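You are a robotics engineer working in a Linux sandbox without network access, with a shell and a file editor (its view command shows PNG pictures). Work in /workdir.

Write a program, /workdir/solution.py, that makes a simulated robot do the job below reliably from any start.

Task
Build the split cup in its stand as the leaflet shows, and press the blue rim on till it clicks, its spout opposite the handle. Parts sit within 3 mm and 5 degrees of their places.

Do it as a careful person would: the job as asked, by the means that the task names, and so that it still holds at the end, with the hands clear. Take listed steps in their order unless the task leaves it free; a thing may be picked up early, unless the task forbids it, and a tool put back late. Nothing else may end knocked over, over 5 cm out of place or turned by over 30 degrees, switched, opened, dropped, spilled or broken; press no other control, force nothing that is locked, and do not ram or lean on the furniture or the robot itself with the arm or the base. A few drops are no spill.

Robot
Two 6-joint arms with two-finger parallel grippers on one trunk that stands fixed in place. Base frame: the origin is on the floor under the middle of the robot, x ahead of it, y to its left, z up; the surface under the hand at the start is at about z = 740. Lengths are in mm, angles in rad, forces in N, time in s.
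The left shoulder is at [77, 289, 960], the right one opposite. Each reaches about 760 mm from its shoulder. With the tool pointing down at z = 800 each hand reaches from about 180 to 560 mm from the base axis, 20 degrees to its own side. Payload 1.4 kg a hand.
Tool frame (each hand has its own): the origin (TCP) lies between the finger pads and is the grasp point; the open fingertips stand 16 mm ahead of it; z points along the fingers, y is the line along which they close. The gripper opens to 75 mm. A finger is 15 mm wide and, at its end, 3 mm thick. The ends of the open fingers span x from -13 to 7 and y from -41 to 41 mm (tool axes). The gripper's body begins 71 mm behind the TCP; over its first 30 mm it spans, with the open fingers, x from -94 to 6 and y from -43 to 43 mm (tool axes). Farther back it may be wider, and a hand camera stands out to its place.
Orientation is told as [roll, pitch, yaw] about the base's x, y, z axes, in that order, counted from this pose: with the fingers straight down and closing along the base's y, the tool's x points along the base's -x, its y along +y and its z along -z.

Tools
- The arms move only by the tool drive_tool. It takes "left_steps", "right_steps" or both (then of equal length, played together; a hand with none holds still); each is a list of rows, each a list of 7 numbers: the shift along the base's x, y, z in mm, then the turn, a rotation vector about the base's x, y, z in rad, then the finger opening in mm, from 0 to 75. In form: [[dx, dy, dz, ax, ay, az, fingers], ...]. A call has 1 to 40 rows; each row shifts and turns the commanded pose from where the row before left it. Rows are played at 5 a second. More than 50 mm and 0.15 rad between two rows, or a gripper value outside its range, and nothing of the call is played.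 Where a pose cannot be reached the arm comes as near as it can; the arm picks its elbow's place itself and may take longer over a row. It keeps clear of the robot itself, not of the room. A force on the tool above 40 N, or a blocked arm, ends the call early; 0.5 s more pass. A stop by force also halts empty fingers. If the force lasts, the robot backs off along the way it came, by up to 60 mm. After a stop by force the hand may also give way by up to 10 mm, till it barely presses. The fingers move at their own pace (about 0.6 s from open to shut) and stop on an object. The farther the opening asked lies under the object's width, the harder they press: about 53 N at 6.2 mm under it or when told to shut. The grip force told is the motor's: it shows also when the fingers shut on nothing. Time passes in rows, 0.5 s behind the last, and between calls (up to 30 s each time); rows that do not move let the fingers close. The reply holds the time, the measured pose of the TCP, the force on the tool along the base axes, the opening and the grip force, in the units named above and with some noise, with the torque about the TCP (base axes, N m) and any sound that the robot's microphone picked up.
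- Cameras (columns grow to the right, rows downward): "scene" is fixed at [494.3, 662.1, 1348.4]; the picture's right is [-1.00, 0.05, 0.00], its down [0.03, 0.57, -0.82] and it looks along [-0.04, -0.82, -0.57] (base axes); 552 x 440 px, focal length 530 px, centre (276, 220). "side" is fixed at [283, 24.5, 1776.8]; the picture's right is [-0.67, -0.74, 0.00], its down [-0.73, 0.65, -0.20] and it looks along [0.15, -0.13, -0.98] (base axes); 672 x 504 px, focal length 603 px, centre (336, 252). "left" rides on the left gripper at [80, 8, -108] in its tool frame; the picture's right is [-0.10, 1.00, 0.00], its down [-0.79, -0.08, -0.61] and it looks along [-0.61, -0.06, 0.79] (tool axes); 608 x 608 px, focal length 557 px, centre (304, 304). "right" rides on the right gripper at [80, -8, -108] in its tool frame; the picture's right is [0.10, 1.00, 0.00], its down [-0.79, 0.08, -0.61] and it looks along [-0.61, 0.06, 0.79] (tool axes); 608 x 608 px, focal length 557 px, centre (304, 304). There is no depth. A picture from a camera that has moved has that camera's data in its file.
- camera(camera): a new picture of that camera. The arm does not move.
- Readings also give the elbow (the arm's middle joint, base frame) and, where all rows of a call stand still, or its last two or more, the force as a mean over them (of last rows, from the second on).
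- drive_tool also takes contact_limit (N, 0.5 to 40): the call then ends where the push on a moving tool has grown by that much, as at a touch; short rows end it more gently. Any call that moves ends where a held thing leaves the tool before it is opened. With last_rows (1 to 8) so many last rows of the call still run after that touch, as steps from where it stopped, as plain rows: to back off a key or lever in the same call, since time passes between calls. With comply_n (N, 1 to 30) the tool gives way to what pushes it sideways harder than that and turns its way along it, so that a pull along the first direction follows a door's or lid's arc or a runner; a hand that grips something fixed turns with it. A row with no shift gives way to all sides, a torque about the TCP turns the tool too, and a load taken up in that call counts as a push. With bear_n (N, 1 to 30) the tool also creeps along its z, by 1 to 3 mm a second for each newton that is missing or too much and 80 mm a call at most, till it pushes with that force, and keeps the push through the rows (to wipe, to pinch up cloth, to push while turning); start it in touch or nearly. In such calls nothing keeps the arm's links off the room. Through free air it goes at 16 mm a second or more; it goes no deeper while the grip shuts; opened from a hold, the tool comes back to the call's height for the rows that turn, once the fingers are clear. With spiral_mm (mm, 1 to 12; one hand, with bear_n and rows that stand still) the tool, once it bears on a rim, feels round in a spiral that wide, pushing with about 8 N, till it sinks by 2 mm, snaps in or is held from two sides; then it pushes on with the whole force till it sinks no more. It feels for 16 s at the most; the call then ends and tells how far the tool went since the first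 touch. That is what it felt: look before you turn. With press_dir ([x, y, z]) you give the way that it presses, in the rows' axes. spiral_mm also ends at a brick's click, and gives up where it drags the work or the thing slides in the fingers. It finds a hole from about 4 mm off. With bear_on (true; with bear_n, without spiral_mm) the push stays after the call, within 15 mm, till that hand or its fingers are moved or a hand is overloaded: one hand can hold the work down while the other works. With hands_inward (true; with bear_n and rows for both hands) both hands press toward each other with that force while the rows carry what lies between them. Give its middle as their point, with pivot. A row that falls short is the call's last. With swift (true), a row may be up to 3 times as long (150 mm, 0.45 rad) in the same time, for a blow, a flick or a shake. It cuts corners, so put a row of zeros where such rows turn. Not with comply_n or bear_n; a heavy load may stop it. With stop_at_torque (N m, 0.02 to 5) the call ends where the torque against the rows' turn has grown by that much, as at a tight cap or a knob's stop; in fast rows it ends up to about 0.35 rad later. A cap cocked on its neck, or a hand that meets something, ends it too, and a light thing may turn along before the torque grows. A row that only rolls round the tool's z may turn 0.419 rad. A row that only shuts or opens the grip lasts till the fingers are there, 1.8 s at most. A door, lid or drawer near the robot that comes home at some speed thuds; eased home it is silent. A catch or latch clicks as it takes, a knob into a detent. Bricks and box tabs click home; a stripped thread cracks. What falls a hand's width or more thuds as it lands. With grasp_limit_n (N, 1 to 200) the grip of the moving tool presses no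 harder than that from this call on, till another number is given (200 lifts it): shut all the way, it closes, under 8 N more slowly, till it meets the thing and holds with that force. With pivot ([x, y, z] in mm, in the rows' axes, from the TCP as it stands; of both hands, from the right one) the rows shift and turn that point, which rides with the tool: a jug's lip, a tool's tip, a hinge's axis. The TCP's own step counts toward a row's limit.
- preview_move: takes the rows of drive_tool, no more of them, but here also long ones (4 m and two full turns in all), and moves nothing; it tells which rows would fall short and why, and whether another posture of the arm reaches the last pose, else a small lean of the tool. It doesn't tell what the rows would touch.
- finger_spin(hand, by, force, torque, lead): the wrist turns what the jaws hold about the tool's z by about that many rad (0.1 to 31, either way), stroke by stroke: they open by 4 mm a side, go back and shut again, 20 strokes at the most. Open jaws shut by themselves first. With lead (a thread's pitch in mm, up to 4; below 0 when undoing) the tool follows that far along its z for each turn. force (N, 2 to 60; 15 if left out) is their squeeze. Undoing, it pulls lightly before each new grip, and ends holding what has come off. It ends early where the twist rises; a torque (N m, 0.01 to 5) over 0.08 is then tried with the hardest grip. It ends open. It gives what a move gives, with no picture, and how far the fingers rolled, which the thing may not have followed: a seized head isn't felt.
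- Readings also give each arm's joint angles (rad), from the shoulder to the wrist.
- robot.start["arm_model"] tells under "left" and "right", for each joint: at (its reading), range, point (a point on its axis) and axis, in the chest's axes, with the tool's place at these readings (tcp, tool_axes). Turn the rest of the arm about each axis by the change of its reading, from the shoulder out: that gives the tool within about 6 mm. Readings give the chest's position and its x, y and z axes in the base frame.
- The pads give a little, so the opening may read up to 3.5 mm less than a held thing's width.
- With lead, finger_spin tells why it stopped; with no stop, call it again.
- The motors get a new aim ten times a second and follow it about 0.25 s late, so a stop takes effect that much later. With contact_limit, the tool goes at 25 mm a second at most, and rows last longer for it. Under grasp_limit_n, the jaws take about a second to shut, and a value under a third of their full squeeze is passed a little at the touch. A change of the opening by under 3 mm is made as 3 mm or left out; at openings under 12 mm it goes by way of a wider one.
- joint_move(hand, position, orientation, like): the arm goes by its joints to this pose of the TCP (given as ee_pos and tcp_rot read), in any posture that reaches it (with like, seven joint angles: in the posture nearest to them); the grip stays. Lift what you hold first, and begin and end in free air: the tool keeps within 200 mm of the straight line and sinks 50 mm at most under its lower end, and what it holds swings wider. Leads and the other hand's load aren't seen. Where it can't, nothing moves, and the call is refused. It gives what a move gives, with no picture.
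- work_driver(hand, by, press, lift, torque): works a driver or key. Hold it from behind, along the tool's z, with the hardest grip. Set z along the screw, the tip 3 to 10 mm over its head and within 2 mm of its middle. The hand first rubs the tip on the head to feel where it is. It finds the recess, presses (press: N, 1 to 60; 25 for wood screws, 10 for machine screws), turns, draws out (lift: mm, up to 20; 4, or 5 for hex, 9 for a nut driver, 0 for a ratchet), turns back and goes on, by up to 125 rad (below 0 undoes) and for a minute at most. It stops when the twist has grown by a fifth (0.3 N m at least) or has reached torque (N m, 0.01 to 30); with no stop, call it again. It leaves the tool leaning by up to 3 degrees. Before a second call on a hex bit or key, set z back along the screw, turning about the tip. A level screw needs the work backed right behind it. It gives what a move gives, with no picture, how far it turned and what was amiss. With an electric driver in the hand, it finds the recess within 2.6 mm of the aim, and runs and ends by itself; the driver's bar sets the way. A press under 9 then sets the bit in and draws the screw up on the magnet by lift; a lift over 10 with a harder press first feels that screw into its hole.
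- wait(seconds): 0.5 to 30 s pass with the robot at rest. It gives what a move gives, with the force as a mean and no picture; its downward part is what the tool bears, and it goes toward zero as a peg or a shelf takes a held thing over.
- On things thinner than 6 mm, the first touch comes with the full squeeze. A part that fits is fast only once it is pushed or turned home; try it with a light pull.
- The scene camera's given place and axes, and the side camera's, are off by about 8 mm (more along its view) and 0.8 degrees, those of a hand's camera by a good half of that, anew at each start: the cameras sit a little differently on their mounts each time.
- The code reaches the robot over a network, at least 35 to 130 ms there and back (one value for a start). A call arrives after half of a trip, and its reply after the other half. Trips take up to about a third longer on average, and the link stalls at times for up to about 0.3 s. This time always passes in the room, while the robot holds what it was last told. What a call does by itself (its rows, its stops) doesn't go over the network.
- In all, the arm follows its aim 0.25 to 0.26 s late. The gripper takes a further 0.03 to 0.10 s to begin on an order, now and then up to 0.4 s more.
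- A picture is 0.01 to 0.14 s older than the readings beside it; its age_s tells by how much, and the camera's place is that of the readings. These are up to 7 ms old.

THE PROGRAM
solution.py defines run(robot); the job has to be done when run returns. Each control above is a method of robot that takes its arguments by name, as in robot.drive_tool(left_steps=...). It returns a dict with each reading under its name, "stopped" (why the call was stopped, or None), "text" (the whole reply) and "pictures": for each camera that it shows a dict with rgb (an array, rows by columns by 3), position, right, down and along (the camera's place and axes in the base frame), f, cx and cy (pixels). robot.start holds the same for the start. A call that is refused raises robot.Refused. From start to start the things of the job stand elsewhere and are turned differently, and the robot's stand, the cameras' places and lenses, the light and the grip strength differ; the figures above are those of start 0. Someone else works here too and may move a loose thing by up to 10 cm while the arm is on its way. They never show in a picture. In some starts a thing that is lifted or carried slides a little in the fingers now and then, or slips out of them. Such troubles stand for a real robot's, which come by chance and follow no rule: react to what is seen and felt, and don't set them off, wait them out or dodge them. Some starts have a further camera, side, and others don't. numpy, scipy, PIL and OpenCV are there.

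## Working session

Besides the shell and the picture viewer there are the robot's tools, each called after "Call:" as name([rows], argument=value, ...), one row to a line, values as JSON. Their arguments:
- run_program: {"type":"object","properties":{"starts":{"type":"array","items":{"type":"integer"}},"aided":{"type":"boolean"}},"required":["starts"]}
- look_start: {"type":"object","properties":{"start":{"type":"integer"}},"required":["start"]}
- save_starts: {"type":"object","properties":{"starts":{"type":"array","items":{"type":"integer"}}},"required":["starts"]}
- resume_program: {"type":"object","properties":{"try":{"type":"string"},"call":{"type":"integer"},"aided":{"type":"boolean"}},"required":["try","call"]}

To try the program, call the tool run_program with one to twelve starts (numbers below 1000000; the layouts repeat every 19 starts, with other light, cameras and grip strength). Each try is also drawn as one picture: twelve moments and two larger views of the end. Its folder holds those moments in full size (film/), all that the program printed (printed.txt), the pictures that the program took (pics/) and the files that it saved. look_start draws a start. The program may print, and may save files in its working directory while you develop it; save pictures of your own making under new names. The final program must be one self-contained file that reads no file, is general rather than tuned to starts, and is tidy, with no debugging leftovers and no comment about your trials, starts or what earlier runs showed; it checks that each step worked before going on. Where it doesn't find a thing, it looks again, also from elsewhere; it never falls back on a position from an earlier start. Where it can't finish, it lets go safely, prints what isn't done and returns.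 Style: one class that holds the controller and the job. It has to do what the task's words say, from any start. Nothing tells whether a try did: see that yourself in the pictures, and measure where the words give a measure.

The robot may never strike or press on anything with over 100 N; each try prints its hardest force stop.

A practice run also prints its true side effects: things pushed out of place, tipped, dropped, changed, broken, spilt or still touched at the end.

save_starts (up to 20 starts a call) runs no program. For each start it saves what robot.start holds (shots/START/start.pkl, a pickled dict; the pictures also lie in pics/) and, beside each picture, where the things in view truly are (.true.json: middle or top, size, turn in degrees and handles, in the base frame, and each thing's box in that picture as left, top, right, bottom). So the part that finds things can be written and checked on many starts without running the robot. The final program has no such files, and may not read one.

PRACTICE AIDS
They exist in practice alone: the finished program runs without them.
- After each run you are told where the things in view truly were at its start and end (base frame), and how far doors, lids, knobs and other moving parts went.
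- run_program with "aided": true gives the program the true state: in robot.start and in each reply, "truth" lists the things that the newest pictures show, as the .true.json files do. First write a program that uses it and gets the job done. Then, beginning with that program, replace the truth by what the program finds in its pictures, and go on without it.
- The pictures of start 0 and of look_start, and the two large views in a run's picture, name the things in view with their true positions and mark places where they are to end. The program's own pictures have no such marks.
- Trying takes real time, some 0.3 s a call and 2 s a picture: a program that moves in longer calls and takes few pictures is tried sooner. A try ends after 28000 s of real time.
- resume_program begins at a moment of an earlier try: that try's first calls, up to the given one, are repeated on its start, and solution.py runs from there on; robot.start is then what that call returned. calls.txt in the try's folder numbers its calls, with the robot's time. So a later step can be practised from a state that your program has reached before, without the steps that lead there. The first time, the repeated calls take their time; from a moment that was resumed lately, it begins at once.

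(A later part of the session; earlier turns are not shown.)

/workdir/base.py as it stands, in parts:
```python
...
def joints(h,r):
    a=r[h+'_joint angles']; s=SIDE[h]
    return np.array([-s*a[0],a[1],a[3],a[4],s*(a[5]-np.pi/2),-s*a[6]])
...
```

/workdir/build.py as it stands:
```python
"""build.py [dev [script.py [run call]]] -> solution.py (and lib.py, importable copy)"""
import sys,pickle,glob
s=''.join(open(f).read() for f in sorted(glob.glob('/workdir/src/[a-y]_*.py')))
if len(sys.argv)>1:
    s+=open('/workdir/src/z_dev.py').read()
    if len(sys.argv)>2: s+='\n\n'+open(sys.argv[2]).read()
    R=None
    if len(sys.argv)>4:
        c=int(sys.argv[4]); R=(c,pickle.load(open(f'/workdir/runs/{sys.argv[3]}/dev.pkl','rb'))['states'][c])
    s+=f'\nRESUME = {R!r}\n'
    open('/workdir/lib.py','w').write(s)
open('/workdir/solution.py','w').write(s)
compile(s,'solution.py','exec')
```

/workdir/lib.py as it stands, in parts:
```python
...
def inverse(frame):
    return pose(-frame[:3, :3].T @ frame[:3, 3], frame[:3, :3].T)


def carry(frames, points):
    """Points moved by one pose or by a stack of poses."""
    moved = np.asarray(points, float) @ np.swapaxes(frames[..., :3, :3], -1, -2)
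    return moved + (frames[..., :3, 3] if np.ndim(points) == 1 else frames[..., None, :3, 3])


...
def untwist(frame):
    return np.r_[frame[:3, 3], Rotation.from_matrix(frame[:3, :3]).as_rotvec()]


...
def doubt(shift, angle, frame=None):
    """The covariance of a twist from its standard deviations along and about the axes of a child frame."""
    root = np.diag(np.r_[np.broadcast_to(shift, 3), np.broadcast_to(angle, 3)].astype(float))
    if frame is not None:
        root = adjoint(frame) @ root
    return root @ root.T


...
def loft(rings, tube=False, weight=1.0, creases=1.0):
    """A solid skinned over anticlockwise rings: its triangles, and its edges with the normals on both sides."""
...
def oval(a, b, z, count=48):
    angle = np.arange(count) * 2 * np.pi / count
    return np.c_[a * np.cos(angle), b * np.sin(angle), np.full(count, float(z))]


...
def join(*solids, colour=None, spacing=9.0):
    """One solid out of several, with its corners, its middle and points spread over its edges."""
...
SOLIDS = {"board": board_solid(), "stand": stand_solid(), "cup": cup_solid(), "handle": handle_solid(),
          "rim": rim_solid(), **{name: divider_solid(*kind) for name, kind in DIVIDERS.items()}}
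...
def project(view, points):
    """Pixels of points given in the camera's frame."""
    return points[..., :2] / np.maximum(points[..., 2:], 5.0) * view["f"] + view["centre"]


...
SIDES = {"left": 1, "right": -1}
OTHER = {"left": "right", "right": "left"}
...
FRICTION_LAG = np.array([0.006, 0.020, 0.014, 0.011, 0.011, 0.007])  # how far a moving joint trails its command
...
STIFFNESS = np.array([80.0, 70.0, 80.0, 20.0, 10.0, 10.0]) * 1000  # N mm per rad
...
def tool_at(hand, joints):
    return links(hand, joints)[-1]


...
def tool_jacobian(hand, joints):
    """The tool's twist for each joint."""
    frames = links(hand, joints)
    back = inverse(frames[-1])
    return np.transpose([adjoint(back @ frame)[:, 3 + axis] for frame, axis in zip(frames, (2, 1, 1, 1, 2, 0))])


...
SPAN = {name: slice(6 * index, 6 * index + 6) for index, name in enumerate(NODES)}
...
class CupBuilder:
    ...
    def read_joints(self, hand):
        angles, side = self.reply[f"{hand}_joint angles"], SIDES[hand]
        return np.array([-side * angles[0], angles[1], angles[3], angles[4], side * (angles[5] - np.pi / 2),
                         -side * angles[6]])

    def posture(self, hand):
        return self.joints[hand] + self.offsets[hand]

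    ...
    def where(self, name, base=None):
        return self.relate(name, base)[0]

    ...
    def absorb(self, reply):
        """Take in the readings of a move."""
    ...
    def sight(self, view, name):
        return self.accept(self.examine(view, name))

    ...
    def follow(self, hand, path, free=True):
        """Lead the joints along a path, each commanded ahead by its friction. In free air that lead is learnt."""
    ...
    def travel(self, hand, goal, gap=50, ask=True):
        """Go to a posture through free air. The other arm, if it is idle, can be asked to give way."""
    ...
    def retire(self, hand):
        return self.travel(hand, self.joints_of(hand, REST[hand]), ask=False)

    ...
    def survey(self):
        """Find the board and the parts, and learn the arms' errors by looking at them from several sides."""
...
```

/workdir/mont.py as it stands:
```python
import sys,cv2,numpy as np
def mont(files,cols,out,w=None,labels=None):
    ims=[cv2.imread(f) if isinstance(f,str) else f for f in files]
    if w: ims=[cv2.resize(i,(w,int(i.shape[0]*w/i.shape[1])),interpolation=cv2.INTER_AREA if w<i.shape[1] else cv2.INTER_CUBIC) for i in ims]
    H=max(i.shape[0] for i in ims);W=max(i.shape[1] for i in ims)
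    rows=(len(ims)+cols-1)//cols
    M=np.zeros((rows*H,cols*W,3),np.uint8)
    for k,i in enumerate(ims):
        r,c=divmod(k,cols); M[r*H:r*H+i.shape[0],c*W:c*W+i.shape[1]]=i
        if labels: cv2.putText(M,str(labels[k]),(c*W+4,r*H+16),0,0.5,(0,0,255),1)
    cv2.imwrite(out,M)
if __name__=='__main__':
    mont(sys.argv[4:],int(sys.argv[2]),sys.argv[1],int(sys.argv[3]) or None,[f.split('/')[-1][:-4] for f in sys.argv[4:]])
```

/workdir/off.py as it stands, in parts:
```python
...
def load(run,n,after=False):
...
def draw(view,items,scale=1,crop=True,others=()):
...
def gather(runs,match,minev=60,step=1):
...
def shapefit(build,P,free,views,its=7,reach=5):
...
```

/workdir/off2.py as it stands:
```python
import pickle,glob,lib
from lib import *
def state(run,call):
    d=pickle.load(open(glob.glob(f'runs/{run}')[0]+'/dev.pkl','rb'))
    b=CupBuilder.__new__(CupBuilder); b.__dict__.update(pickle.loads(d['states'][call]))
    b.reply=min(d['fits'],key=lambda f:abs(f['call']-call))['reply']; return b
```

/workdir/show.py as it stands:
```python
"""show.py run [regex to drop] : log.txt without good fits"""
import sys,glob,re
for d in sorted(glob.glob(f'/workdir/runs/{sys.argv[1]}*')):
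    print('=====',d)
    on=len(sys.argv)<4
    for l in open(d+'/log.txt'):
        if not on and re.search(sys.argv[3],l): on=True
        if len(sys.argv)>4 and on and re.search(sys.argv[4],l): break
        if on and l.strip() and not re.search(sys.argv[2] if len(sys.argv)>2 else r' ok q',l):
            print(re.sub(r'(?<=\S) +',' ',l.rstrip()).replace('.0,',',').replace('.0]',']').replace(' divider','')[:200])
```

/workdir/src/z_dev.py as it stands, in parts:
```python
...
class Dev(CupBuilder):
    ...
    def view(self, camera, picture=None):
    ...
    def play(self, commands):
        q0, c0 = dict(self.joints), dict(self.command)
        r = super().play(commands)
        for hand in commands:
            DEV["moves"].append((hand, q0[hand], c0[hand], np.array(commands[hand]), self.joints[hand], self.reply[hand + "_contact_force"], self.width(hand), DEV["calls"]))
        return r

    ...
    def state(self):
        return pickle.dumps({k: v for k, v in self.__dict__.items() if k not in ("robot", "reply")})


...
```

```bash
cd /workdir && cat > s_elbow.py <<'E'
def script(b):
    b.survey()
    for hand, q0 in (("left", [-0.425, 0.9, 0.9, 1.0, 0, 0.07]), ("right", [0.5, 0.9, 0.9, 1.0, 0, 0.0])):
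        b.retire(OTHER[hand])
        q0 = np.array(q0)
        b.travel(hand, q0)
        for e in (0.9, 0.8, 0.7, 0.65, 0.6, 0.55, 0.5, 0.48, 0.55, 0.6, 0.7, 0.8, 0.9):
            q = q0 + (0.9 - e) * np.array([0, 0.4, -1, 0.6, 0, 0])
            b.follow(hand, np.linspace(b.joints[hand], q, 4)[1:])
            mot = b.read_joints(hand)
            keep = b.state()
            v = b.view(hand)
            T0 = b.where(hand + " tool")
            b.covariance[SPAN[hand + " tool"], SPAN[hand + " tool"]] += doubt(10, 0.04)
            ok = [b.sight(v, n) for n in ("stand", "cup", "rim", "board", "stand")]
            d = untwist(inverse(T0) @ b.where(hand + " tool"))
            print(hand, e, (mot[1:4] * 1000).round(), (b.joints[hand][1:4] * 1000).round(), sum(map(bool, ok)), (np.linalg.solve(tool_jacobian(hand, b.posture(hand)), d) * 1000).round(), (T0[:3, :3] @ d[:3]).round(1), b.reply[hand + "_contact_force"], b.reply["stopped"])
            b.__dict__.update(pickle.loads(keep))
E
python build.py dev s_elbow.py
```

```text
(no output)
```

Call:
run_program(starts=[25,11], aided=true)

```text
start 25: the program ran to its end; ended at 162 s after 87 calls; force stops 0; side effects: none; picture: runs/020_start25/film.png
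truly, at the start (base frame, mm): split cup middle [575.0, 198.0, 791.0], turned 0.0 degrees; wide divider middle [520.0, -255.0, 801.0], turned -90.0 degrees; medium divider middle [520.0, -135.0, 801.0], turned -90.0 degrees; medium divider middle [520.0, -295.0, 801.0], turned -90.0 degrees; narrow divider middle [520.0, -217.0, 801.0], turned -90.0 degrees; narrow divider middle [520.0, -177.0, 801.0], turned -90.0 degrees; cup handle middle [484.0, 331.0, 757.0], turned -25.0 degrees; spout rim middle [680.0, -191.0, 765.0], turned 0.0 degrees; cup stand middle [555.0, 15.0, 763.0], turned -90.0 degrees
truly, at the end (base frame, mm): split cup middle [575.0, 198.0, 791.0], turned 0.0 degrees; wide divider middle [520.0, -255.0, 801.0], turned -90.0 degrees; medium divider middle [520.0, -135.0, 801.0], turned -90.0 degrees; medium divider middle [520.0, -295.0, 801.0], turned -90.0 degrees; narrow divider middle [520.0, -217.0, 801.0], turned -90.0 degrees; narrow divider middle [520.0, -177.0, 801.0], turned -90.0 degrees; cup handle middle [484.0, 331.0, 757.0], turned -25.0 degrees; spout rim middle [680.0, -191.0, 765.0], turned 0.0 degrees; cup stand middle [555.0, 15.0, 763.0], turned -90.0 degrees; split cup board middle [605.0, 15.0, 777.0], turned -90.0 degrees; split cup leaflet middle [884.0, 7.0, 873.0], turned -90.0 degrees
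. 1216.] 4 [  0. -47.  97. -46.   5.  -1.] [-3.9  2.7 -1.9] [-12.0, 5.6, -2.6] None
left 0.5 [1072.  476. 1253.] [1063.  490. 1244.] 4 [ -0. -91. 190. -93.   4.  -1.] [-6.   3.3 -3.1] [-9.6, 4.5, -2.6] None
left 0.48 [1100.  482. 1257.] [1089.  500. 1245.] 3 [  2. -80. 172. -86.   4.  -0.] [-5.2  4.  -4.2] [9.2, -2.5, 0.3] None
left 0.55 [1059.  522. 1223.] [1052.  539. 1217.] 4 [  1. -45. 102. -50.   2.  -1.] [-3.7  2.7 -3.9] [12.5, -4.3, 1.3] None
left 0.6 [1023.  599. 1183.] [1017.  610. 1176.] 4 [  1. -18.  48. -21.   2.  -1.] [-2.6  2.2 -3.5] [12.6, -5.9, 2.2] None
left 0.7 [ 981.  702. 1121.] [ 977.  710. 1116.] 4 [ 1. -3. 18. -7.  2. -0.] [-1.4  1.6 -3.1] [14.5, -5.6, 2.0] None
left 0.8 [ 937.  808. 1058.] [ 932.  817. 1053.] 3 [ 2.  1.  8. -1.  2. -1.] [-1.1  1.6 -2.8] [13.7, -4.1, 1.3] None
left 0.9 [897. 906. 997.] [894. 910. 994.] 3 [-0.  7. -3.  5.  0. -0.] [-0.8  0.3 -2.4] [7.8, -3.5, 0.3] None
right 0.9 [897. 901. 993.] [893. 910. 988.] 4 [ 3.  8. -9.  8.  2.  1.] [-1.4  1.5 -1.9] [-0.4, 0.6, 2.5] None
right 0.8 [ 932.  817. 1047.] [ 927.  825. 1042.] 4 [ 3.  7. -6.  5.  4.  0.] [-1.4  1.7 -1.9] [-11.5, -5.8, -2.4] None
right 0.7 [ 974.  712. 1110.] [ 969.  719. 1107.] 4 [ 2.  5. -0.  2.  4. -0.] [-1.5  1.4 -2.3] [-13.0, -6.0, -1.8] None
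right 0.65 [1002.  648. 1152.] [ 994.  662. 1145.] 4 [ 2.  6. -3.  4.  4. -1.] [-1.3  1.3 -2. ] [-11.8, -5.7, -2.9] None
right 0.6 [1030.  579. 1192.] [1019.  600. 1182.] 5 [ 2.  3.  1.  1.  3. -1.] [-1.4  1.1 -1.8] [-12.7, -6.2, -2.6] None
right 0.55 [1045.  543. 1216.] [1035.  561. 1206.] 5 [ 2. -3. 12. -5.  3. -0.] [-1.6  0.9 -2. ] [-11.2, -5.5, -2.4] None
right 0.5 [1068.  487. 1248.] [1053.  515. 1233.] 5 [  3.  -7.  21. -10.   3.  -1.] [-1.8  1.2 -2.2] [-11.1, -5.0, -1.8] None
right 0.48 [1070.  501. 1244.] [1059.  519. 1234.] 4 [ 0.  4.  3.  1.  4. -1.] [-1.1  0.2 -2.7] [-7.2, -5.2, -3.3] None
right 0.55 [1052.  550. 1215.] [1042.  570. 1204.] 4 [ 1.  4.  8. -2.  3. -0.] [-1.5  0.3 -3.9] [12.2, 5.9, 2.4] None
right 0.6 [1028.  606. 1185.] [1018.  626. 1175.] 4 [ 1.  8. -1.  2.  3. -0.] [-1.2  0.4 -3.7] [5.8, 1.8, -0.8] None
right 0.7 [ 988.  689. 1124.] [ 981.  702. 1116.] 4 [ 1.  8. -2.  3.  4. -1.] [-1.2  0.3 -3.8] [12.3, 5.8, 1.8] None
right 0.8 [ 937.  806. 1054.] [ 932.  816. 1048.] 4 [ 2.  9. -4.  4.  3.  1.] [-1.4  0.8 -3.8] [11.9, 7.3, 0.6] None
right 0.9 [894. 915. 991.] [890. 921. 986.] 4 [ 1.  9. -5.  6.  3.  1.] [-1.4  0.6 -3.4] [12.6, 6.3, 0.3] None
done [] calls 87 pics 43 cpu 52 t 161.6

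start 11: the program ran to its end; ended at 144 s after 79 calls; force stops 0; side effects: none; picture: runs/020_start11/film.png
truly, at the start (base frame, mm): split cup middle [581.0, 228.0, 791.0], turned -19.0 degrees; wide divider middle [520.0, -255.0, 801.0], turned -90.0 degrees; medium divider middle [520.0, -135.0, 801.0], turned -90.0 degrees; medium divider middle [520.0, -295.0, 801.0], turned -90.0 degrees; narrow divider middle [520.0, -217.0, 801.0], turned -90.0 degrees; narrow divider middle [520.0, -177.0, 801.0], turned -90.0 degrees; cup handle middle [513.0, 427.0, 757.0], turned -57.0 degrees; spout rim middle [680.0, -191.0, 765.0], turned 0.0 degrees; cup stand middle [555.0, 15.0, 763.0], turned -90.0 degrees; split cup board middle [605.0, 15.0, 777.0], turned -90.0 degrees
truly, at the end (base frame, mm): split cup middle [581.0, 228.0, 791.0], turned -19.0 degrees; wide divider middle [520.0, -255.0, 801.0], turned -90.0 degrees; medium divider middle [520.0, -135.0, 801.0], turned -90.0 degrees; medium divider middle [520.0, -295.0, 801.0], turned -90.0 degrees; narrow divider middle [520.0, -217.0, 801.0], turned -90.0 degrees; narrow divider middle [520.0, -177.0, 801.0], turned -90.0 degrees; cup handle middle [513.0, 427.0, 757.0], turned -57.0 degrees; spout rim middle [680.0, -191.0, 765.0], turned 0.0 degrees; cup stand middle [555.0, 15.0, 763.0], turned -90.0 degrees; split cup board middle [605.0, 15.0, 777.0], turned -90.0 degrees; split cup leaflet middle [884.0, -19.0, 873.0], turned -90.0 degrees
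9.] [1043.  538. 1217.] 3 [ -6. -31.  72. -37.   5.  -7.] [-3.5 -1.  -3.2] [-10.0, 4.6, -2.7] None
left 0.48 [1087.  475. 1269.] [1080.  489. 1261.] 3 [ -4. -51. 115. -61.   3.  -5.] [-4.  -0.3 -3.9] [-10.2, 4.8, -1.5] None
left 0.55 [1068.  520. 1232.] [1060.  536. 1223.] 3 [ -4. -25.  65. -33.   2.  -5.] [-3.2 -0.4 -4.5] [4.9, -2.4, 0.6] None
left 0.6 [1012.  623. 1166.] [1006.  638. 1156.] 3 [-10. -47.  99. -51.  14.  -8.] [-5.9 -1.  -2.5] [11.9, -6.1, 2.0] None
left 0.7 [ 981.  705. 1115.] [ 974.  720. 1106.] 3 [ -4.  -5.  23. -11.   1.  -4.] [-2.6 -0.8 -4. ] [12.3, -6.3, 1.7] None
left 0.8 [ 937.  805. 1058.] [ 934.  811. 1053.] 4 [-4. -5. 19. -7.  2. -4.] [-2.9 -0.5 -3. ] [12.7, -5.8, 2.0] None
left 0.9 [894. 913. 993.] [892. 917. 990.] 3 [-4. -3. 17. -7.  5. -4.] [-2.5 -0.1 -3.1] [10.9, -5.2, 0.2] None
right 0.9 [ 909.  920. 1004.] [ 911.  913. 1007.] 3 [ -3.  -8.  27. -14.   1.  -6.] [-1.7 -2.8 -3.1] [1.4, -1.0, 0.7] None
right 0.8 [ 935.  806. 1058.] [ 940.  797. 1062.] 3 [ -4. -15.  39. -21.   3.  -9.] [-1.4 -2.9 -3.1] [-12.6, -7.7, -2.1] None
right 0.7 [ 977.  703. 1119.] [ 980.  695. 1124.] 4 [ -4. -33.  77. -41.   3.  -9.] [-2.8 -3.7 -3.9] [-12.2, -8.6, -1.9] None
right 0.65 [1000.  651. 1147.] [1005.  640. 1154.] 4 [ -4. -53. 119. -63.   3.  -8.] [-4.2 -4.3 -4.8] [-12.7, -6.6, -2.4] None
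right 0.6 [1007.  627. 1162.] [1017.  604. 1173.] 4 [ -4. -72. 158. -80.   4.  -9.] [-6.1 -5.  -5.2] [-13.5, -7.6, -3.0] None
right 0.55 [1035.  571. 1196.] [1042.  556. 1204.] 4 [  -3. -110.  234. -120.    4.   -8.] [-7.7 -5.2 -5.7] [-11.0, -7.6, -3.4] None
right 0.5 [1068.  492. 1234.] [1077.  480. 1241.] 3 [  -2. -212.  470. -228.    0.   -8.] [-15.7  -8.9 -14.4] [-9.7, -6.0, -0.7] None
right 0.48 [1100.  524. 1216.] [1136.  501. 1253.] 3 [  -1. -230.  455. -255.    1.   -6.] [-7.6 -4.7 -0.8] [-32.3, -18.6, -12.4] None
right 0.55 [1058.  597. 1166.] [1064.  584. 1174.] 3 [ -2. -82. 185. -99.   2.  -7.] [-6.2 -4.2 -6.7] [10.9, 6.4, 1.0] None
right 0.6 [1019.  630. 1152.] [1023.  621. 1158.] 3 [ -2. -56. 135. -71.   2.  -8.] [-5.4 -3.7 -7.3] [8.2, 4.5, 0.2] None
right 0.7 [ 991.  749. 1068.] [ 997.  738. 1073.] 3 [ -2. -21.  64. -34.   3.  -7.] [-3.8 -2.6 -6.4] [13.3, 6.8, 1.3] None
right 0.8 [ 963.  812. 1028.] [ 964.  811. 1031.] 2 [ -2. -10.  38. -23.  -0.  -5.] [-1.9 -2.2 -4.9] [13.7, 7.8, 0.1] None
right 0.9 [911. 913. 967.] [913. 906. 971.] 2 [ -1.  -3.  24. -12.   4.  -4.] [-2.5 -1.3 -5.1] [11.4, 6.1, 1.0] None
done [] calls 79 pics 38 cpu 48 t 144.1
```

```bash
cd /workdir && cat > t2.py <<'E'
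from off2 import *
np.set_printoptions(precision=1,suppress=True,linewidth=200)
for run in ('019_start1','019_start4','019_start18','019_start25','018_start13','019_start11'):
    d=pickle.load(open(f'runs/{run}/dev.pkl','rb'))
    rep={f['call']:f['reply'] for f in d['fits']}
    L=[];Tq=[];C=[];E=[]
    for m in d['moves']:
        if m[7]+1 in rep:
            r=rep[m[7]+1]; h=m[0]; R=tool_at(h,m[4])[:3,:3]
            w=np.r_[R.T@r[h+'_contact_force'],R.T@np.array(r[h+'_ft_torque'])*1000]
            L.append(m[3][-1]-m[4]); Tq.append(-tool_jacobian(h,m[4]).T@w/STIFFNESS); C.append(m[7])
            E.append(tool_jacobian(h,m[4])@(L[-1]-Tq[-1])*K)
    L=np.array(L)*1e3;Tq=np.array(Tq)*1e3;E=np.array(E)
    print(run,len(L),'lag',L.std(0),'slope',(L*Tq).sum(0)/(Tq*Tq).sum(0),'res',(L-Tq).std(0),'max',np.abs(L-Tq).max(0)); print('    cart',E.std(0),np.abs(E).max(0))
    A=np.array([m[3][-1]-m[4] for m in d['moves'] if m[5][2]<6])*1e3; print('    free lag max',np.abs(A).max(0), np.percentile(np.abs(A),99,axis=0))
E
python t2.py
```

```text
019_start1 106 lag [ 7.6 23.2 15.9 15.  13.8  9.3] slope [ 0.3  0.4  0.4 -0.   0.   0.2] res [ 9.6 24.4 17.6 72.9 34.1 16.6] max [ 34.9  53.   84.  176.7 109.8  47.5]
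    cart [23.1 15.5 10.2 63.9 91.  37.2] [ 62.2  52.4  29.3 212.1 241.2 126.3]
    free lag max [19.3 63.2 56.9 45.7 37.3 20.2] [14.5 51.2 40.2 36.  33.7 17.9]
019_start4 91 lag [ 8.4 24.2 16.3 15.1 12.7  9.5] slope [ 0.3  0.4  0.5 -0.1  0.1  0.2] res [10.1 25.2 16.2 74.3 23.  16.6] max [ 37.6  62.7  43.7 183.9  72.   61.2]
    cart [21.  16.  10.8 68.2 81.5 42.9] [ 56.9  64.3  33.8 268.3 225.1 125.6]
    free lag max [19.3 54.  57.8 38.5 29.5 18.3] [16.7 46.3 46.5 34.7 22.4 17.5]
019_start18 125 lag [ 7.  41.8 66.5 37.1 16.2 10. ] slope [ 0.3  0.8 -1.5 -0.1  0.1  0.2] res [ 9.3 22.7 81.9 82.6 26.4 16.8] max [ 34.9  64.3 259.  312.  110.7  76.3]
    cart [24.2 16.6 22.6 70.8 90.9 35.6] [ 64.1  53.5  70.6 192.6 246.8 126.6]
    free lag max [ 16.1  51.7 114.6  55.9  31.3  26.1] [14.5 49.  40.3 44.8 29.4 18.3]
019_start25 135 lag [ 7.9 26.3 16.4 14.6 14.  10.5] slope [ 0.3  0.4  0.5 -0.1  0.1  0.3] res [11.2 28.2 16.  83.7 28.  18.9] max [ 36.3  61.4  47.7 182.6  82.   56.7]
    cart [25.3 18.4 12.1 74.9 94.2 46.5] [ 68.1  51.2  30.1 219.2 238.2 140.5]
    free lag max [ 19.6  49.9 168.8  81.   30.5  22.6] [16.2 47.3 35.2 34.9 24.4 19.9]
018_start13 110 lag [ 6.5 26.2 17.8 14.7 14.9  9.4] slope [ 0.2  0.4  0.6 -0.1 -0.   0.3] res [ 9.8 27.3 14.1 78.  31.6 16.4] max [ 38.4  70.3  48.  169.7 133.9  56.4]
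    cart [24.9 15.6 11.1 65.3 94.8 32.7] [ 65.8  57.   35.  231.4 237.5 113.4]
    free lag max [12.3 51.5 50.9 71.1 35.  19. ] [10.8 44.7 44.3 36.8 34.  17.3]
019_start11 199 lag [ 9.1 48.4 63.6 45.4 15.9 17.4] slope [ 0.1  1.   0.3 -0.1  0.1  0.4] res [12.3 44.9 63.6 85.4 28.3 20.3] max [ 66.1 165.1 224.  366.8  87.3 113.1]
    cart [24.  16.6 12.3 63.3 85.8 38.4] [ 64.8  62.1  39.  243.8 217.2 130.4]
    free lag max [225.2 809.5 845.  297.   89.4 839.9] [ 33.6 130.7 222.9 272.2  38.5  32.2]
```

```bash
cd /workdir && cat > s_sync.py <<'E'
def script(b):
    hand = "right"
    def wiggle(tag):
        L = []
        for s in (1, -1, 1, -1):
            q = b.command[hand] + s * 0.08 * np.array([1, -1, 1, -1, 1, 1])
            b.play({hand: list(np.linspace(b.command[hand], q, 5)[1:]) + [q]})
            L.append(b.command[hand] - b.joints[hand])
        print(tag, (np.mean(L, 0) * 1000).round(), (np.std(L, 0) * 1000).round())
    wiggle("before")
    for k in range(2):
        q = b.read_joints(hand)
        r = b.robot.joint_move(hand=hand, position=b.reply[f"{hand}_ee_pos"], orientation=b.reply[f"{hand}_tcp_rot"], like=b.reply[f"{hand}_joint angles"])
        print(r["time"] - b.reply["time"], [l for l in r["text"].split("\n") if not l.startswith(("left", "right", "chest"))])
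        b.absorb(r)
        print("moved", ((b.read_joints(hand) - q) * 1000).round())
        b.command[hand] = q
        wiggle("after")
    hand = "left"
    wiggle("left")
E
python build.py dev s_sync.py 019_start11 342
```

```text
(no output)
```

Call:
resume_program(try="019_start11", call=342, aided=true)

```text
start 11: the program ran to its end; ended at 548 s after 18 calls; force stops 1, the hardest at 40 N; side effects: none; picture: runs/021_start11/film.png
truly, at the start (base frame, mm): split cup middle [581.0, 228.0, 791.0], turned -19.0 degrees; wide divider middle [520.0, -255.0, 801.0], turned -90.0 degrees; medium divider middle [520.0, -135.0, 801.0], turned -90.0 degrees; medium divider middle [520.0, -295.0, 801.0], turned -90.0 degrees; narrow divider middle [520.0, -217.0, 801.0], turned -90.0 degrees; narrow divider middle [520.0, -177.0, 801.0], turned -90.0 degrees; cup handle middle [513.0, 427.0, 757.0], turned -57.0 degrees; spout rim middle [680.0, -191.0, 765.0], turned 0.0 degrees; cup stand middle [555.0, 15.0, 763.0], turned -90.0 degrees; split cup board middle [605.0, 15.0, 777.0], turned -90.0 degrees
truly, at the end (base frame, mm): split cup middle [547.0, 14.0, 809.0], turned -90.0 degrees; wide divider middle [554.0, 14.0, 823.0], turned -90.0 degrees; medium divider middle [554.0, -8.0, 823.0], turned -90.0 degrees; medium divider middle [555.0, 35.0, 823.0], turned -90.0 degrees; narrow divider middle [556.0, 58.0, 823.0], turned -90.0 degrees; narrow divider middle [556.0, -30.0, 823.0], turned -89.0 degrees; cup handle middle [471.0, 14.0, 812.0], turned -90.0 degrees; spout rim middle [346.0, -219.0, 756.0], turned -147.0 degrees; cup stand middle [555.0, 15.0, 763.0], turned -90.0 degrees; split cup board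 middle [605.0, 15.0, 777.0], turned -90.0 degrees; split cup leaflet middle [884.0, -19.0, 873.0], turned -90.0 degrees
before [-22.  63. -63. -21.  -0. -28.] [ 4. 13. 18. 16. 22.  5.]
0.7999999999999545 ['time: 527.9', 'stops so far: 1, the hardest at 40 N']
moved [ 2.  0.  0. -1.  0.  0.]
after [ 4.  1. -2. -2. -5.  4.] [ 9. 11. 17. 13. 18. 10.]
0.7999999999999545 ['time: 535.0', 'stops so far: 1, the hardest at 40 N']
moved [3. 0. 0. 0. 0. 0.]
after [-4. -2. -1. -4. -3. -2.] [ 9. 12. 16. 13. 19. 10.]
left [  2. -22. -10.  18. -12.   5.] [ 6. 25. 18. 20. 18.  8.]
done ['cup', 'wide divider', 'first medium divider', 'second medium divider', 'first narrow divider', 'second narrow divider', 'handle'] calls 360 pics 0 cpu 0 t 548.0
```

```bash
cd /workdir && cat > t2.py <<'E'
from off2 import *
np.set_printoptions(precision=0,suppress=True,linewidth=200)
for run in ('019_start1','019_start4','019_start18','018_start13'):
    d=pickle.load(open(f'runs/{run}/dev.pkl','rb'))
    for h in SIDES:
        E=[]
        for m in d['moves']:
            if m[0]==h and len(m[3])>9:
                hd=np.sign(m[3][-1]-m[3][-4]); lag=m[3][-1]-m[4]-hd*FRICTION_LAG
                R=tool_at(h,m[4])[:3,:3]; e=tool_jacobian(h,m[4])@lag
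                E.append(np.r_[R@e[:3],R@e[3:]*1000])
        print(run,h,*[np.median(x,0) for x in np.array_split(np.array(E),3)])
E
python t2.py; python show.py 019_start18 ' ok q|reach c|confirm|straight|set_fing|let_go|holds True|> take|> insert|< place|insert None|take True|put_down|inspect True|joints allow|survey|> place.*(wide|medium|narrow)' | cut -c1-170
```

```text
019_start1 left [ 0. -0.  2. -5. -5.  0.] [-1.  0.  2. -2. -3. -2.] [-2. -1.  2. -2.  3. -1.]
019_start1 right [ 0. -1.  0.  2. -5.  0.] [-1. -1.  1. -3. -4. -1.] [-1. -1.  0. -7.  1.  1.]
019_start4 left [ 1.  0.  1. -2. -6.  2.] [ 0.  0. -0. -3. -2.  2.] [ 0.  0.  1. -2.  4.  6.]
019_start4 right [ 0.  1.  2. 10. -6. -3.] [ 0.  1.  2.  0. -6. -0.] [-1.  2.  0.  1. -1. -3.]
019_start18 left [ 1. -1.  1. -3. -2. -2.] [ 0. -1.  2. -6.  7. -4.] [-0.  1.  2.  3. -1.  0.]
019_start18 right [ 1.  1.  1.  2. -5.  1.] [-0. -1. -0.  3.  1.  0.] [-1. -0. -1. -2.  2. -3.]
018_start13 left [ 1. -1.  1. -7. -4.  2.] [ 1. -0. -0. -7.  7. -1.] [ 1.  0. -0. -4.  4.  3.]
018_start13 right [ 1.  1.  3.  3. -7.  1.] [ 1.  0. -0. -1. -3. -6.] [ 1.  2. -0. -1. -2. -4.]
===== /workdir/runs/019_start18
 > place c23 t75 cup
  < plan left grip46 dir [ 41. -7. -91.] spot None
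  < plan right grip6 dir [ 50. 0. -87.] spot None
  < plan right grip5 dir [ 42. 0. -91.] spot None
  < plan right grip6 dir [ 50. 0. -87.] spot None
  < plan right grip5 dir [ 42. 3. -91.] spot None
  < plan right grip7 dir [ 57. 2. -82.] spot None
 > place c228 t330 handle
  < plan left grip13 dir [ 29. 18. -94.] spot [[0, -1, 0, 320.8], [0, 0, 1, 205.3], [-1, 0, 0, 746.5]]
  < plan left grip18 dir [ 2. -34. -94.] spot None
   < bear 1 [[0.3, 1.2, 3.9]]
 > place c302 t436 rim
  < plan right grip98 dir [ -1. 43. -90.] spot None
  > set_aside c423 t552
  < plan right grip124 dir [ 11. -40. -91.] spot None
   < bear 1 [[-4.4, -1, 1.6]]
  > press_home c490 t638 rim
   < bear 5 [[-4.5, -1.8, 5.9], [-4.4, 2.9, 6.8]]
   < bear 9 [[-0.3, 0.4, 10.6], [-3.3, 1.6, 11.9]]
   < bear 0 [[-7.5, -2, -1.8], [-6.9, 2.5, 0.2]]
  < press_home None [506.9 -32.3 859.7] true [517, -36, 860] -89.0 0 err [-10.1 3.7 -0.3]
```

```bash
cd /workdir && python show.py 019_start18 'joints allow| ok q' '> place c302' '> press_home' | cut -c1-150 | grep -v 'reach c' | head -70; sed -n 40,80p off.py
```

```text
===== /workdir/runs/019_start18
 > place c302 t436 rim
  < plan right grip98 dir [ -1. 43. -90.] spot None
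  > take c302 t436 rim
   < set_fingers right 0 -> 11.9 49.6
   < straight c324 [2.9 0.9 3. ] F[-2.4, -0.4, -2.9]
   < holds True w11.9 off [ 215.2 119.3 -48.9 -17.6 28.1 1603.6] true [623, -241, 812] 2.0 2 err [-11.3 6. -3.8]
  < take True [ 611.7 -235. 808.2] true [623, -241, 812] 2.0 2 err [-11.3 6. -3.8]
  > insert c326 t463 rim
   < holds True w11.9 off [ -0.6 -6.1 14. -10. -19.9 -9.6] true [510, -35, 874] -89.0 2 err [-9.5 3. -2.3]
   < holds True w11.9 off [ 5.2 -4.3 8.8 35.6 -37. -4. ] true [510, -40, 872] -87.0 4 err [-7.8 3.3 -4.9]
   < holds True w11.9 off [ 8.1 -8.7 8. 10. -18.5 7.3] true [508, -43, 869] -87.0 1 err [-9.8 3. -2.9]
   < holds True w11.9 off [ 8.2 -9.5 7.2 1.6 -3. -7.9] true [507, -43, 868] -88.0 0 err [-9.3 2.5 -2.8]
   < holds True w11.9 off [ 8.1 -9.8 7.5 -0.2 -5.1 -7.8] true [507, -43, 868] -88.0 0 err [-9.6 2.5 -2.4]
   < straight c356 [ 7.6 6.5 -8. ] F[-0.5, -0.9, 18.4]
   < holds True w11.9 off [ 7.4 -9.2 6.8 2.9 -3.4 -12.4] true [508, -43, 868] -87.0 0 err [-9.9 3.3 -3. ]
   < straight c359 [11.3 9.5 9.9] F[-2.6, -1.8, 7.8]
   < holds True w11.9 off [ 7.8 -9.4 8. 6.3 -1.6 -1.2] true [507, -43, 868] -87.0 0 err [-9.1 3.5 -1.7]
   < holds True w11.9 off [ 8.3 -9.9 7.5 1.3 -4.1 4.1] true [508, -43, 868] -87.0 0 err [-10.5 2.7 -2.2]
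   < holds True w11.9 off [ 8. -9.5 7.7 4.3 -3.9 3.4] true [507, -43, 868] -87.0 0 err [-9.3 3.1 -1.9]
   < holds True w11.9 off [ 8. -9.5 7.7 6. -3.5 2. ] true [507, -43, 868] -87.0 0 err [-9.2 3.3 -1.8]
   < straight c372 [ 8.3 7.8 -9.4] F[-5.5, -4.7, 16.4]
   < holds True w11.9 off [ 8.2 -9.3 7.4 6.2 -2.9 2.4] true [507, -43, 868] -87.0 0 err [-9. 3.4 -2.1]
   < straight c375 [11.9 9.9 8.7] F[-4.6, -5.2, 8.2]
   < holds True w11.9 off [ 7.9 -10.3 8.1 5.8 -1.4 -7.3] true [506, -43, 868] -88.0 0 err [-9.1 3.4 -1.3]
   < holds True w11.9 off [ 7.9 -10.2 7.8 5.1 -2.7 -4.4] true [506, -43, 868] -88.0 0 err [-9. 3.4 -1.7]
   < holds True w11.9 off [ 7.9 -10.1 7.9 5. -3.1 -3.6] true [506, -43, 868] -88.0 0 err [-9. 3.5 -1.5]
   < holds True w11.9 off [ 8.1 -10.2 7.8 1.9 -5.1 -2.4] true [506, -43, 868] -88.0 0 err [-9.3 3.1 -1.6]
   < straight c388 [ 6.1 5. -10.9] F[-4.2, -3, 16.6]
   < holds True w11.9 off [ 7.1 -8.8 7.6 9.5 -1.9 11.5] true [506, -43, 868] -88.0 0 err [-8.3 4.4 -1.7]
   < straight c391 [12.6 9.6 8.3] F[-4, -2.5, 8.7]
   < holds True w11.9 off [ 8.1 -11. 7.8 0.9 -3.8 -7.2] true [506, -43, 868] -88.0 0 err [-10.1 2.7 -1.5]
   < holds True w11.9 off [ 7.6 -10.3 8. 5.2 -2.6 -4.5] true [506, -43, 868] -88.0 0 err [-9.3 3.5 -1.3]
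   < holds True w11.9 off [ 7.6 -10.4 7.8 8.5 -1.5 -4.3] true [506, -43, 868] -88.0 0 err [-9.1 3.8 -1.3]
   < holds True w11.9 off [ 7.7 -10.4 7.9 6.6 -2.1 -4.8] true [506, -43, 868] -88.0 0 err [-9.1 3.6 -1.2]
   < straight c404 [14.7 11.6 -1. ] F[-1, -0.2, 16.7]
   < holds True w11.9 off [ 8. -10.3 7.2 3.7 -3.4 1.6] true [506, -43, 868] -88.0 0 err [-9. 3.4 -1.9]
   < straight c407 [11.4 8.6 8.5] F[3.2, 2.9, 10.4]
   < holds True w11.9 off [ 7.6 -10.2 8.1 6.3 -0.6 -3.8] true [506, -43, 868] -88.0 0 err [-9. 3.9 -0.9]
   < holds True w11.9 off [ 7.6 -10.3 8. 5.3 -2. -2.1] true [506, -43, 868] -88.0 0 err [-9.2 3.8 -1.1]
   < holds True w11.9 off [ 7.5 -10.4 8.3 4.6 -2.4 -3. ] true [506, -43, 868] -88.0 0 err [-9.4 3.9 -0.8]
   < holds True w11.9 off [ 7.6 -10.2 7.9 4.7 -3.1 -2.3] true [506, -42, 868] -88.0 0 err [-9.3 2.9 -1.1]
   < straight c420 [ 8.1 6. -9.4] F[-5.2, -4, 16.4]
   < holds True w11.9 off [ 6.8 -9.9 7.3 9.6 -1.6 -11.7] true [506, -42, 868] -88.0 0 err [-8.9 3.7 -1.7]
   < straight c423 [12.5 10.4 9.3] F[-5.3, -3, 7]
  < insert None [493.9 -41.4 867.9] true [506, -42, 868] -87.0 0 err [-12.1 0.6 -0.1]
  > set_aside c423 t552
   > put_down c423 t552 rim
    < holds True w11.9 off [ 221.3 -225.6 -45.6 7.8 18.3 -1575. ] true [288, -275, 815] -177.0 2 err [-9.4 -1.8 -0.4]
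    < straight c429 [-0.6 1. -1.6] F[1.2, -0.2, 6.4]
    > let_go c429 t565
     < set_fingers right 21 -> 20.7 0.1
     < straight c432 [-1.6 0.4 -0. ] F[0.5, 1.4, -4.9]
   < put_down None [ 264.5 -275.6 755.9] true [276, -274, 756] -178.0 0 err [-11.5 -1.6 -0.1]
  > confirm c433 t570 rim
  < confirm True [ 263.1 -272.5 756.5] true [276, -274, 756] -178.0 0 err [-12.9 1.5 0.5]
  < plan right grip124 dir [ 11. -40. -91.] spot None
  > take c435 t575 rim
   < bear 1 [[-4.4, -1, 1.6]]
   < set_fingers right 0 -> 10.5 50.2
   < straight c447 [-1.8 -0.2 -0.7] F[1.4, 1, -4]
   < holds True w10.5 off [ 218.7 -239.1 -43.8 -18.7 -63.2 -1573.6] true [277, -274, 816] -177.0 2 err [-11.3 -0.7 1.1]
  < take True [ 265.7 -274.7 817.1] true [277, -274, 816] -177.0 2 err [-11.3 -0.7 1.1]
  > insert c449 t596 rim
   < holds True w10.5 off [ -1.5 -1.8 26.6 -20.6 -12.6 27. ] true [514, -34, 886] -86.0 2 err [-9.2 4.3 -0.5]
   < holds True w10.5 off [ 0.6 -1.9 12.8 3.7 -14. 19.1] true [513, -36, 873] -88.0 2 err [-8.5 3.7 -1.1]
   < holds True w10.5 off [ 0.5 -0.1 10. 10.4 -22.3 3. ] true [515, -36, 871] -89.0 2 err [-8.7 3.4 -1.7]
   < holds True w10.5 off [-0.4 1.6 12.2 0.5 1.5 3.6] true [517, -35, 872] -89.0 1 err [-9.2 3. -0.6]
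   < holds True w10.5 off [ 0.4 0.5 16.6 1.7 3.6 -17. ] true [516, -36, 877] -89.0 0 err [-9. 3.4 -1.2]
   < straight c482 [-0.5 -0.3 -2.9] F[-2, -2.3, 3]
                    if len(outline(v,SOLIDS[name],f['frame'],oth)['weight'])>minev:
                        colour_map(v,SOLIDS[name]['colour']); del v['hsv']
                        last.setdefault(name,[]).append(f['frame']); v.update(T=f['frame'],oth=oth,name=name,id=(run,n)); out.append(v)
    return out[::step]
def shapefit(build,P,free,views,its=7,reach=5):
    for it in range(its):
        S=build(P); D=[build({**P,k:P[k]+.01})['edges'][:,:2]-S['edges'][:,:2] for k in free]
        n=len(free)+6*len(views); Js=[];pl=[];st=[];W=[]
        for i,v in enumerate(views):
            o=outline2(v,S,v['T'],v['oth'],spacing=5); px,nm,J=slopes(v,o,v['T']); a,b=steps_near(v,o,px,nm,reach)
            JJ=np.zeros((len(J),n)); JJ[:,len(free)+6*i:len(free)+6*i+6]=J
            for k,d in enumerate(D): JJ[:,k]=((d[o['index'],0]*o['share']+d[o['index'],1]*(1-o['share']))*J[:,:3]).sum(1)*100
            Js.append(JJ);pl.append(a);st.append(b);W.append(o['weight'])
        J=np.concatenate(Js);pl=np.concatenate(pl);st=np.concatenate(st);W=np.concatenate(W); x=np.zeros(n)
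        w=max(0.8,reach/2.5*0.75**it)
        for _ in range(6):
            odds=st**2*np.exp(-.5*((pl-(J@x)[:,None])/w)**2); tot=odds.sum(1)+1e-9; s=tot/(tot+.15)
            A=J.T*s*W; x=np.linalg.solve(A@J+np.eye(n)*1.0,A@((odds*pl).sum(1)/tot))
        for k,key in enumerate(free): P[key]+=x[k]
        for i,v in enumerate(views): v['T']=v['T']@twist(x[len(free)+6*i:len(free)+6*i+6])
    print(len(views),'views, sure',np.average(s,weights=W).round(3),{k:round(float(v),2) for k,v in P.items()})
    return P
```

```bash
cd /workdir && cat > t2.py <<'E'
from off import *
ims=[]
for run,n in (('019_start25',119),('019_start25',128),('019_start25',125),('019_start25',131)):
    b,v=load(run,n)
    im=cv2.convertScaleAbs(v['rgb'][...,::-1],alpha=1.4)
    P=project(v,carry(v['fits']['rim']['frame'],SOLIDS['rim']['corners'])); lo=np.clip(P.min(0)-10,0,608).astype(int); hi=np.clip(P.max(0)+10,0,608).astype(int)
    im=im[lo[1]:hi[1],lo[0]:hi[0]]; cv2.imwrite(f'v/c{n}.png',cv2.resize(im,None,fx=3,fy=3,interpolation=cv2.INTER_CUBIC))
E
python t2.py; python mont.py v/m.png 2 800 v/c119.png v/c128.png v/c125.png v/c131.png
```

```text
(no output)
```

View /workdir/v/m.png

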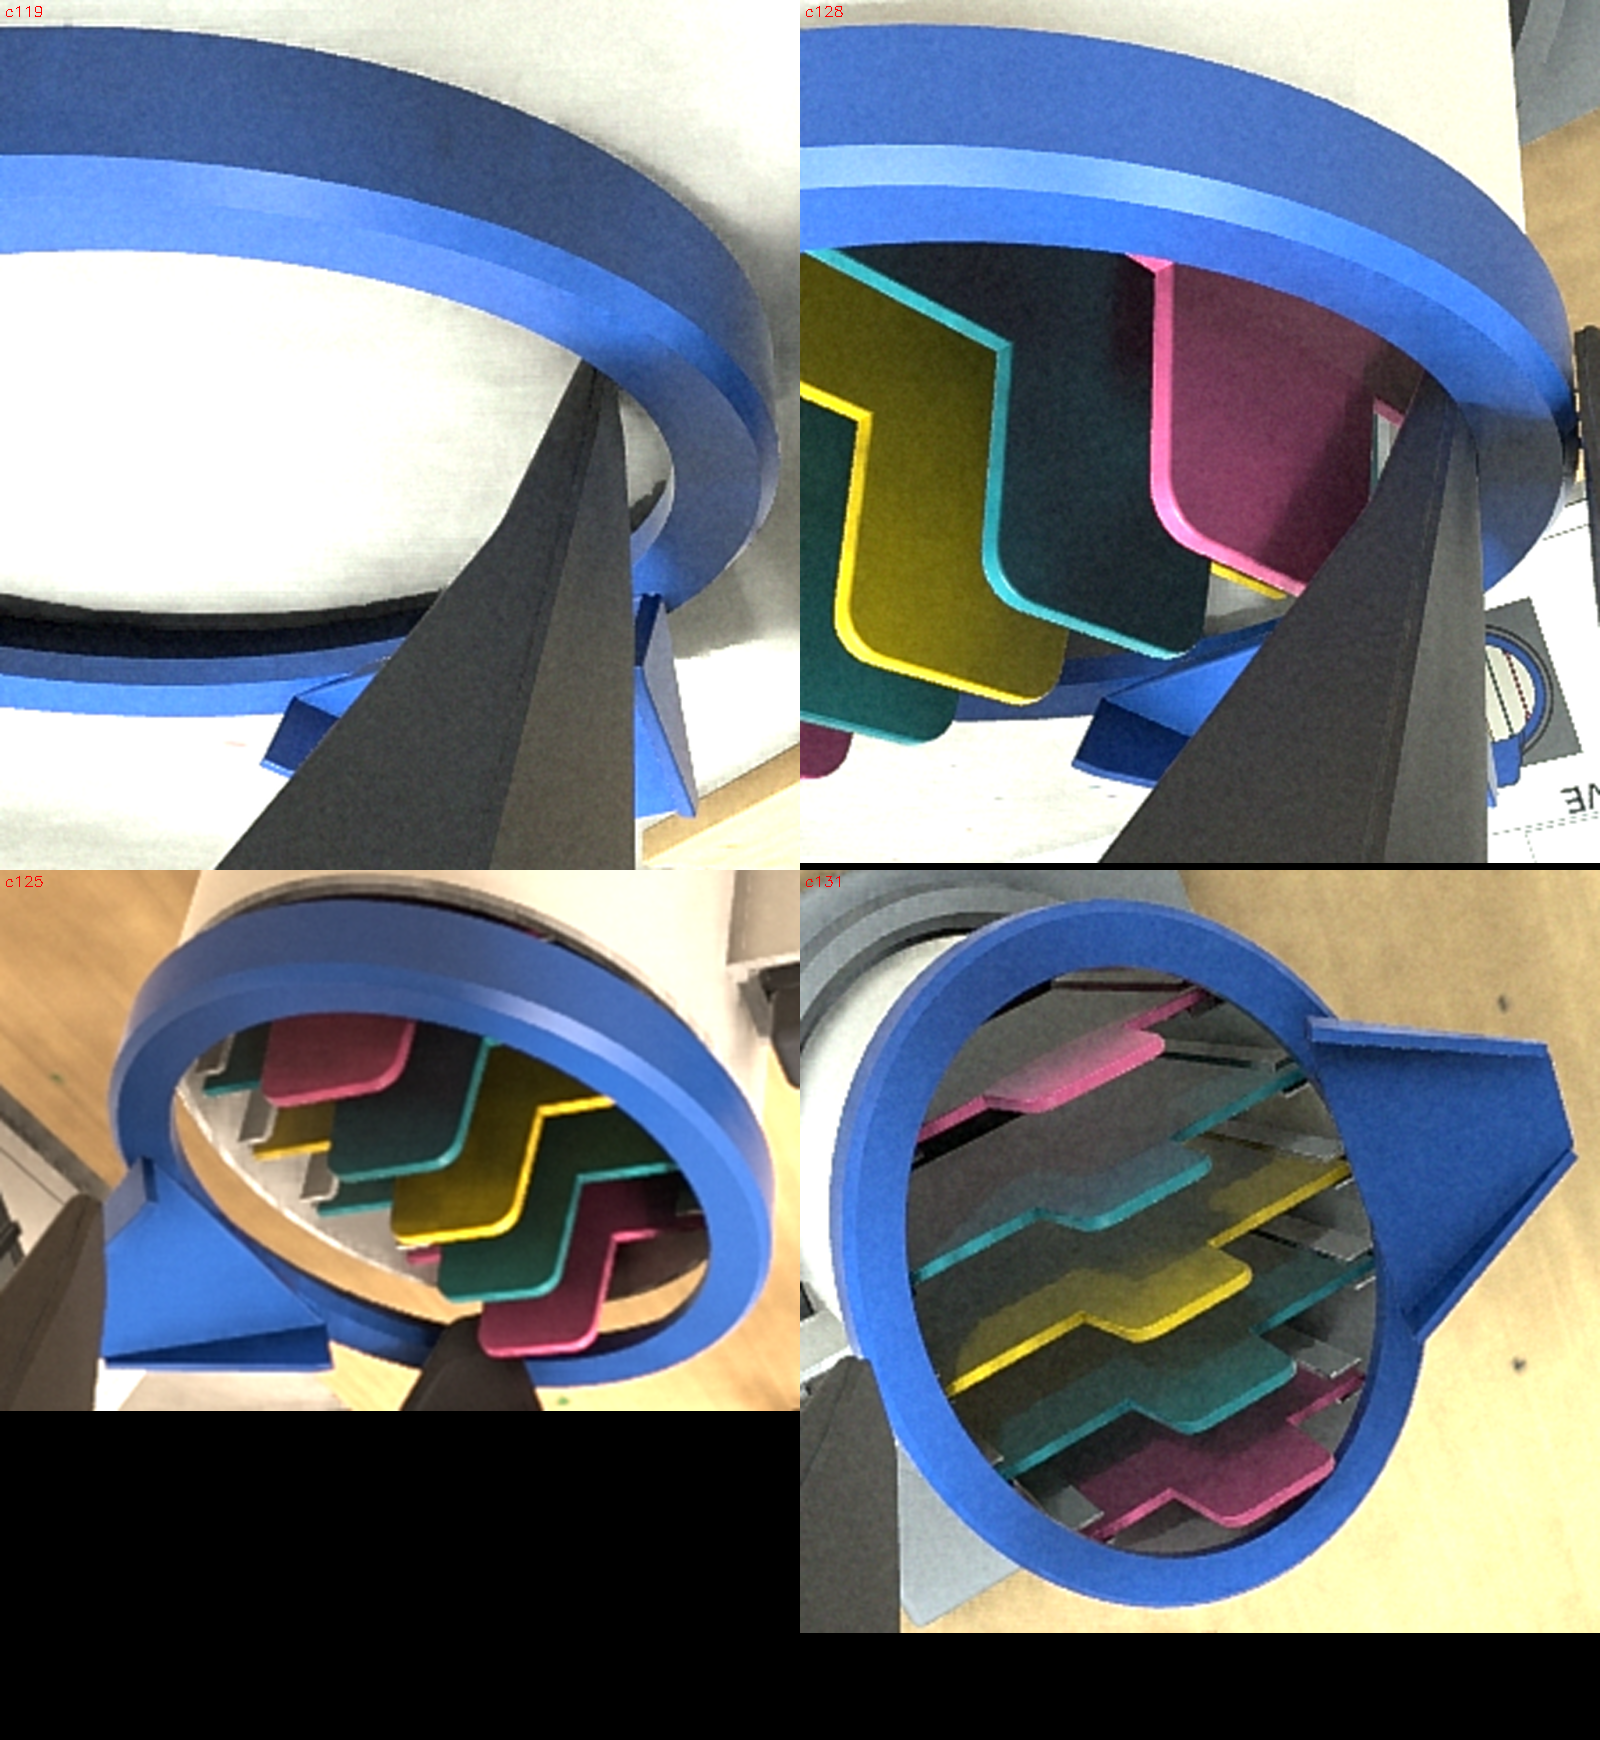

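```bash
cd /workdir && cat > m5.py <<'E'
from off import *
def build(P):
    g=type('g',(),P)
    parts=[loft([oval(g.a,g.b,0),oval(g.a,g.b,g.h1),oval(g.a-g.c,g.b-g.c,g.h),oval(g.ai,g.bi,g.h),oval(g.ai,g.bi,g.hf),oval(g.a-g.t,g.b-g.t,g.hf),oval(g.a-g.t,g.b-g.t,0)],tube=True,creases=0.6)]
    lip=np.array([(-g.x0,g.y0,g.z0),(g.x0,g.y0,g.z0),(g.x1,g.y1,g.z1),(-g.x1,g.y1,g.z1)])
    parts.append(loft([lip-g.lt*Z,lip],creases=0.2))
    wall=np.array([[(g.x0-2.3,g.y0,g.z0),(g.x0,g.y0,g.z0),(g.x1,g.y1,g.z1),(g.x1-2.3,g.y1,g.z1)],[(g.x2-2.3,g.y2,g.z2),(g.x2,g.y2,g.z2),(g.x3,g.y3,g.z3),(g.x3-2.3,g.y3,g.z3)]])
    parts+=[loft(r,weight=0.5,creases=0.3) for r in(wall,wall[:,::-1]*(-1,1,1))]
    return join(*parts,colour='blue')
V=gather(['019_start1','019_start4','019_start10','019_start11','019_start15','019_start18','019_start22','019_start25','018_start13','018_start5'],'rim',90)
P=dict(a=72,b=60,h1=10.5,c=2.5,h=13,ai=60.8,bi=48.8,hf=10,t=3,x0=34.8,y0=46,z0=13.3,x1=11.8,y1=87,z1=28.6,lt=2,x2=34.1,y2=42,z2=24.8,x3=12,y3=85.5,z3=31.5)
for part in (V[::2],V[1::2]):
    Q=shapefit(build,dict(P),[k for k in P if k!='a'],part,its=8,reach=6)
S=build(Q)
near=sorted(part,key=lambda v:np.linalg.norm(v['T'][:3,3]))
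mont_files=[]
for i,v in enumerate(near[:36:6]):
    cv2.imwrite(f'v/c{i}.png',draw(v,[(S,v['T'])],2,True,v['oth']))
E
python m5.py && python mont.py v/m.png 3 600 v/c[0-5].png
```

```text
Traceback (most recent call last):
  File "/workdir/m5.py", line 10, in <module>
    V=gather(['019_start1','019_start4','019_start10','019_start11','019_start15','019_start18','019_start22','019_start25','018_start13','018_start5'],'rim',90)
  File "/workdir/off.py", line 39, in gather
    b,v=load(run,n,True); oth=[(SOLIDS[o],b.where(o,r['camera'])) for o in b.things() if o!=name]
        ~~~~^^^^^^^^^^^^
  File "/workdir/off.py", line 17, in load
    assert r['camera'] in f,f
           ^^^^^^^^^^^^^^^^
AssertionError: /workdir/runs/019_start11/pics/269_left.png
```

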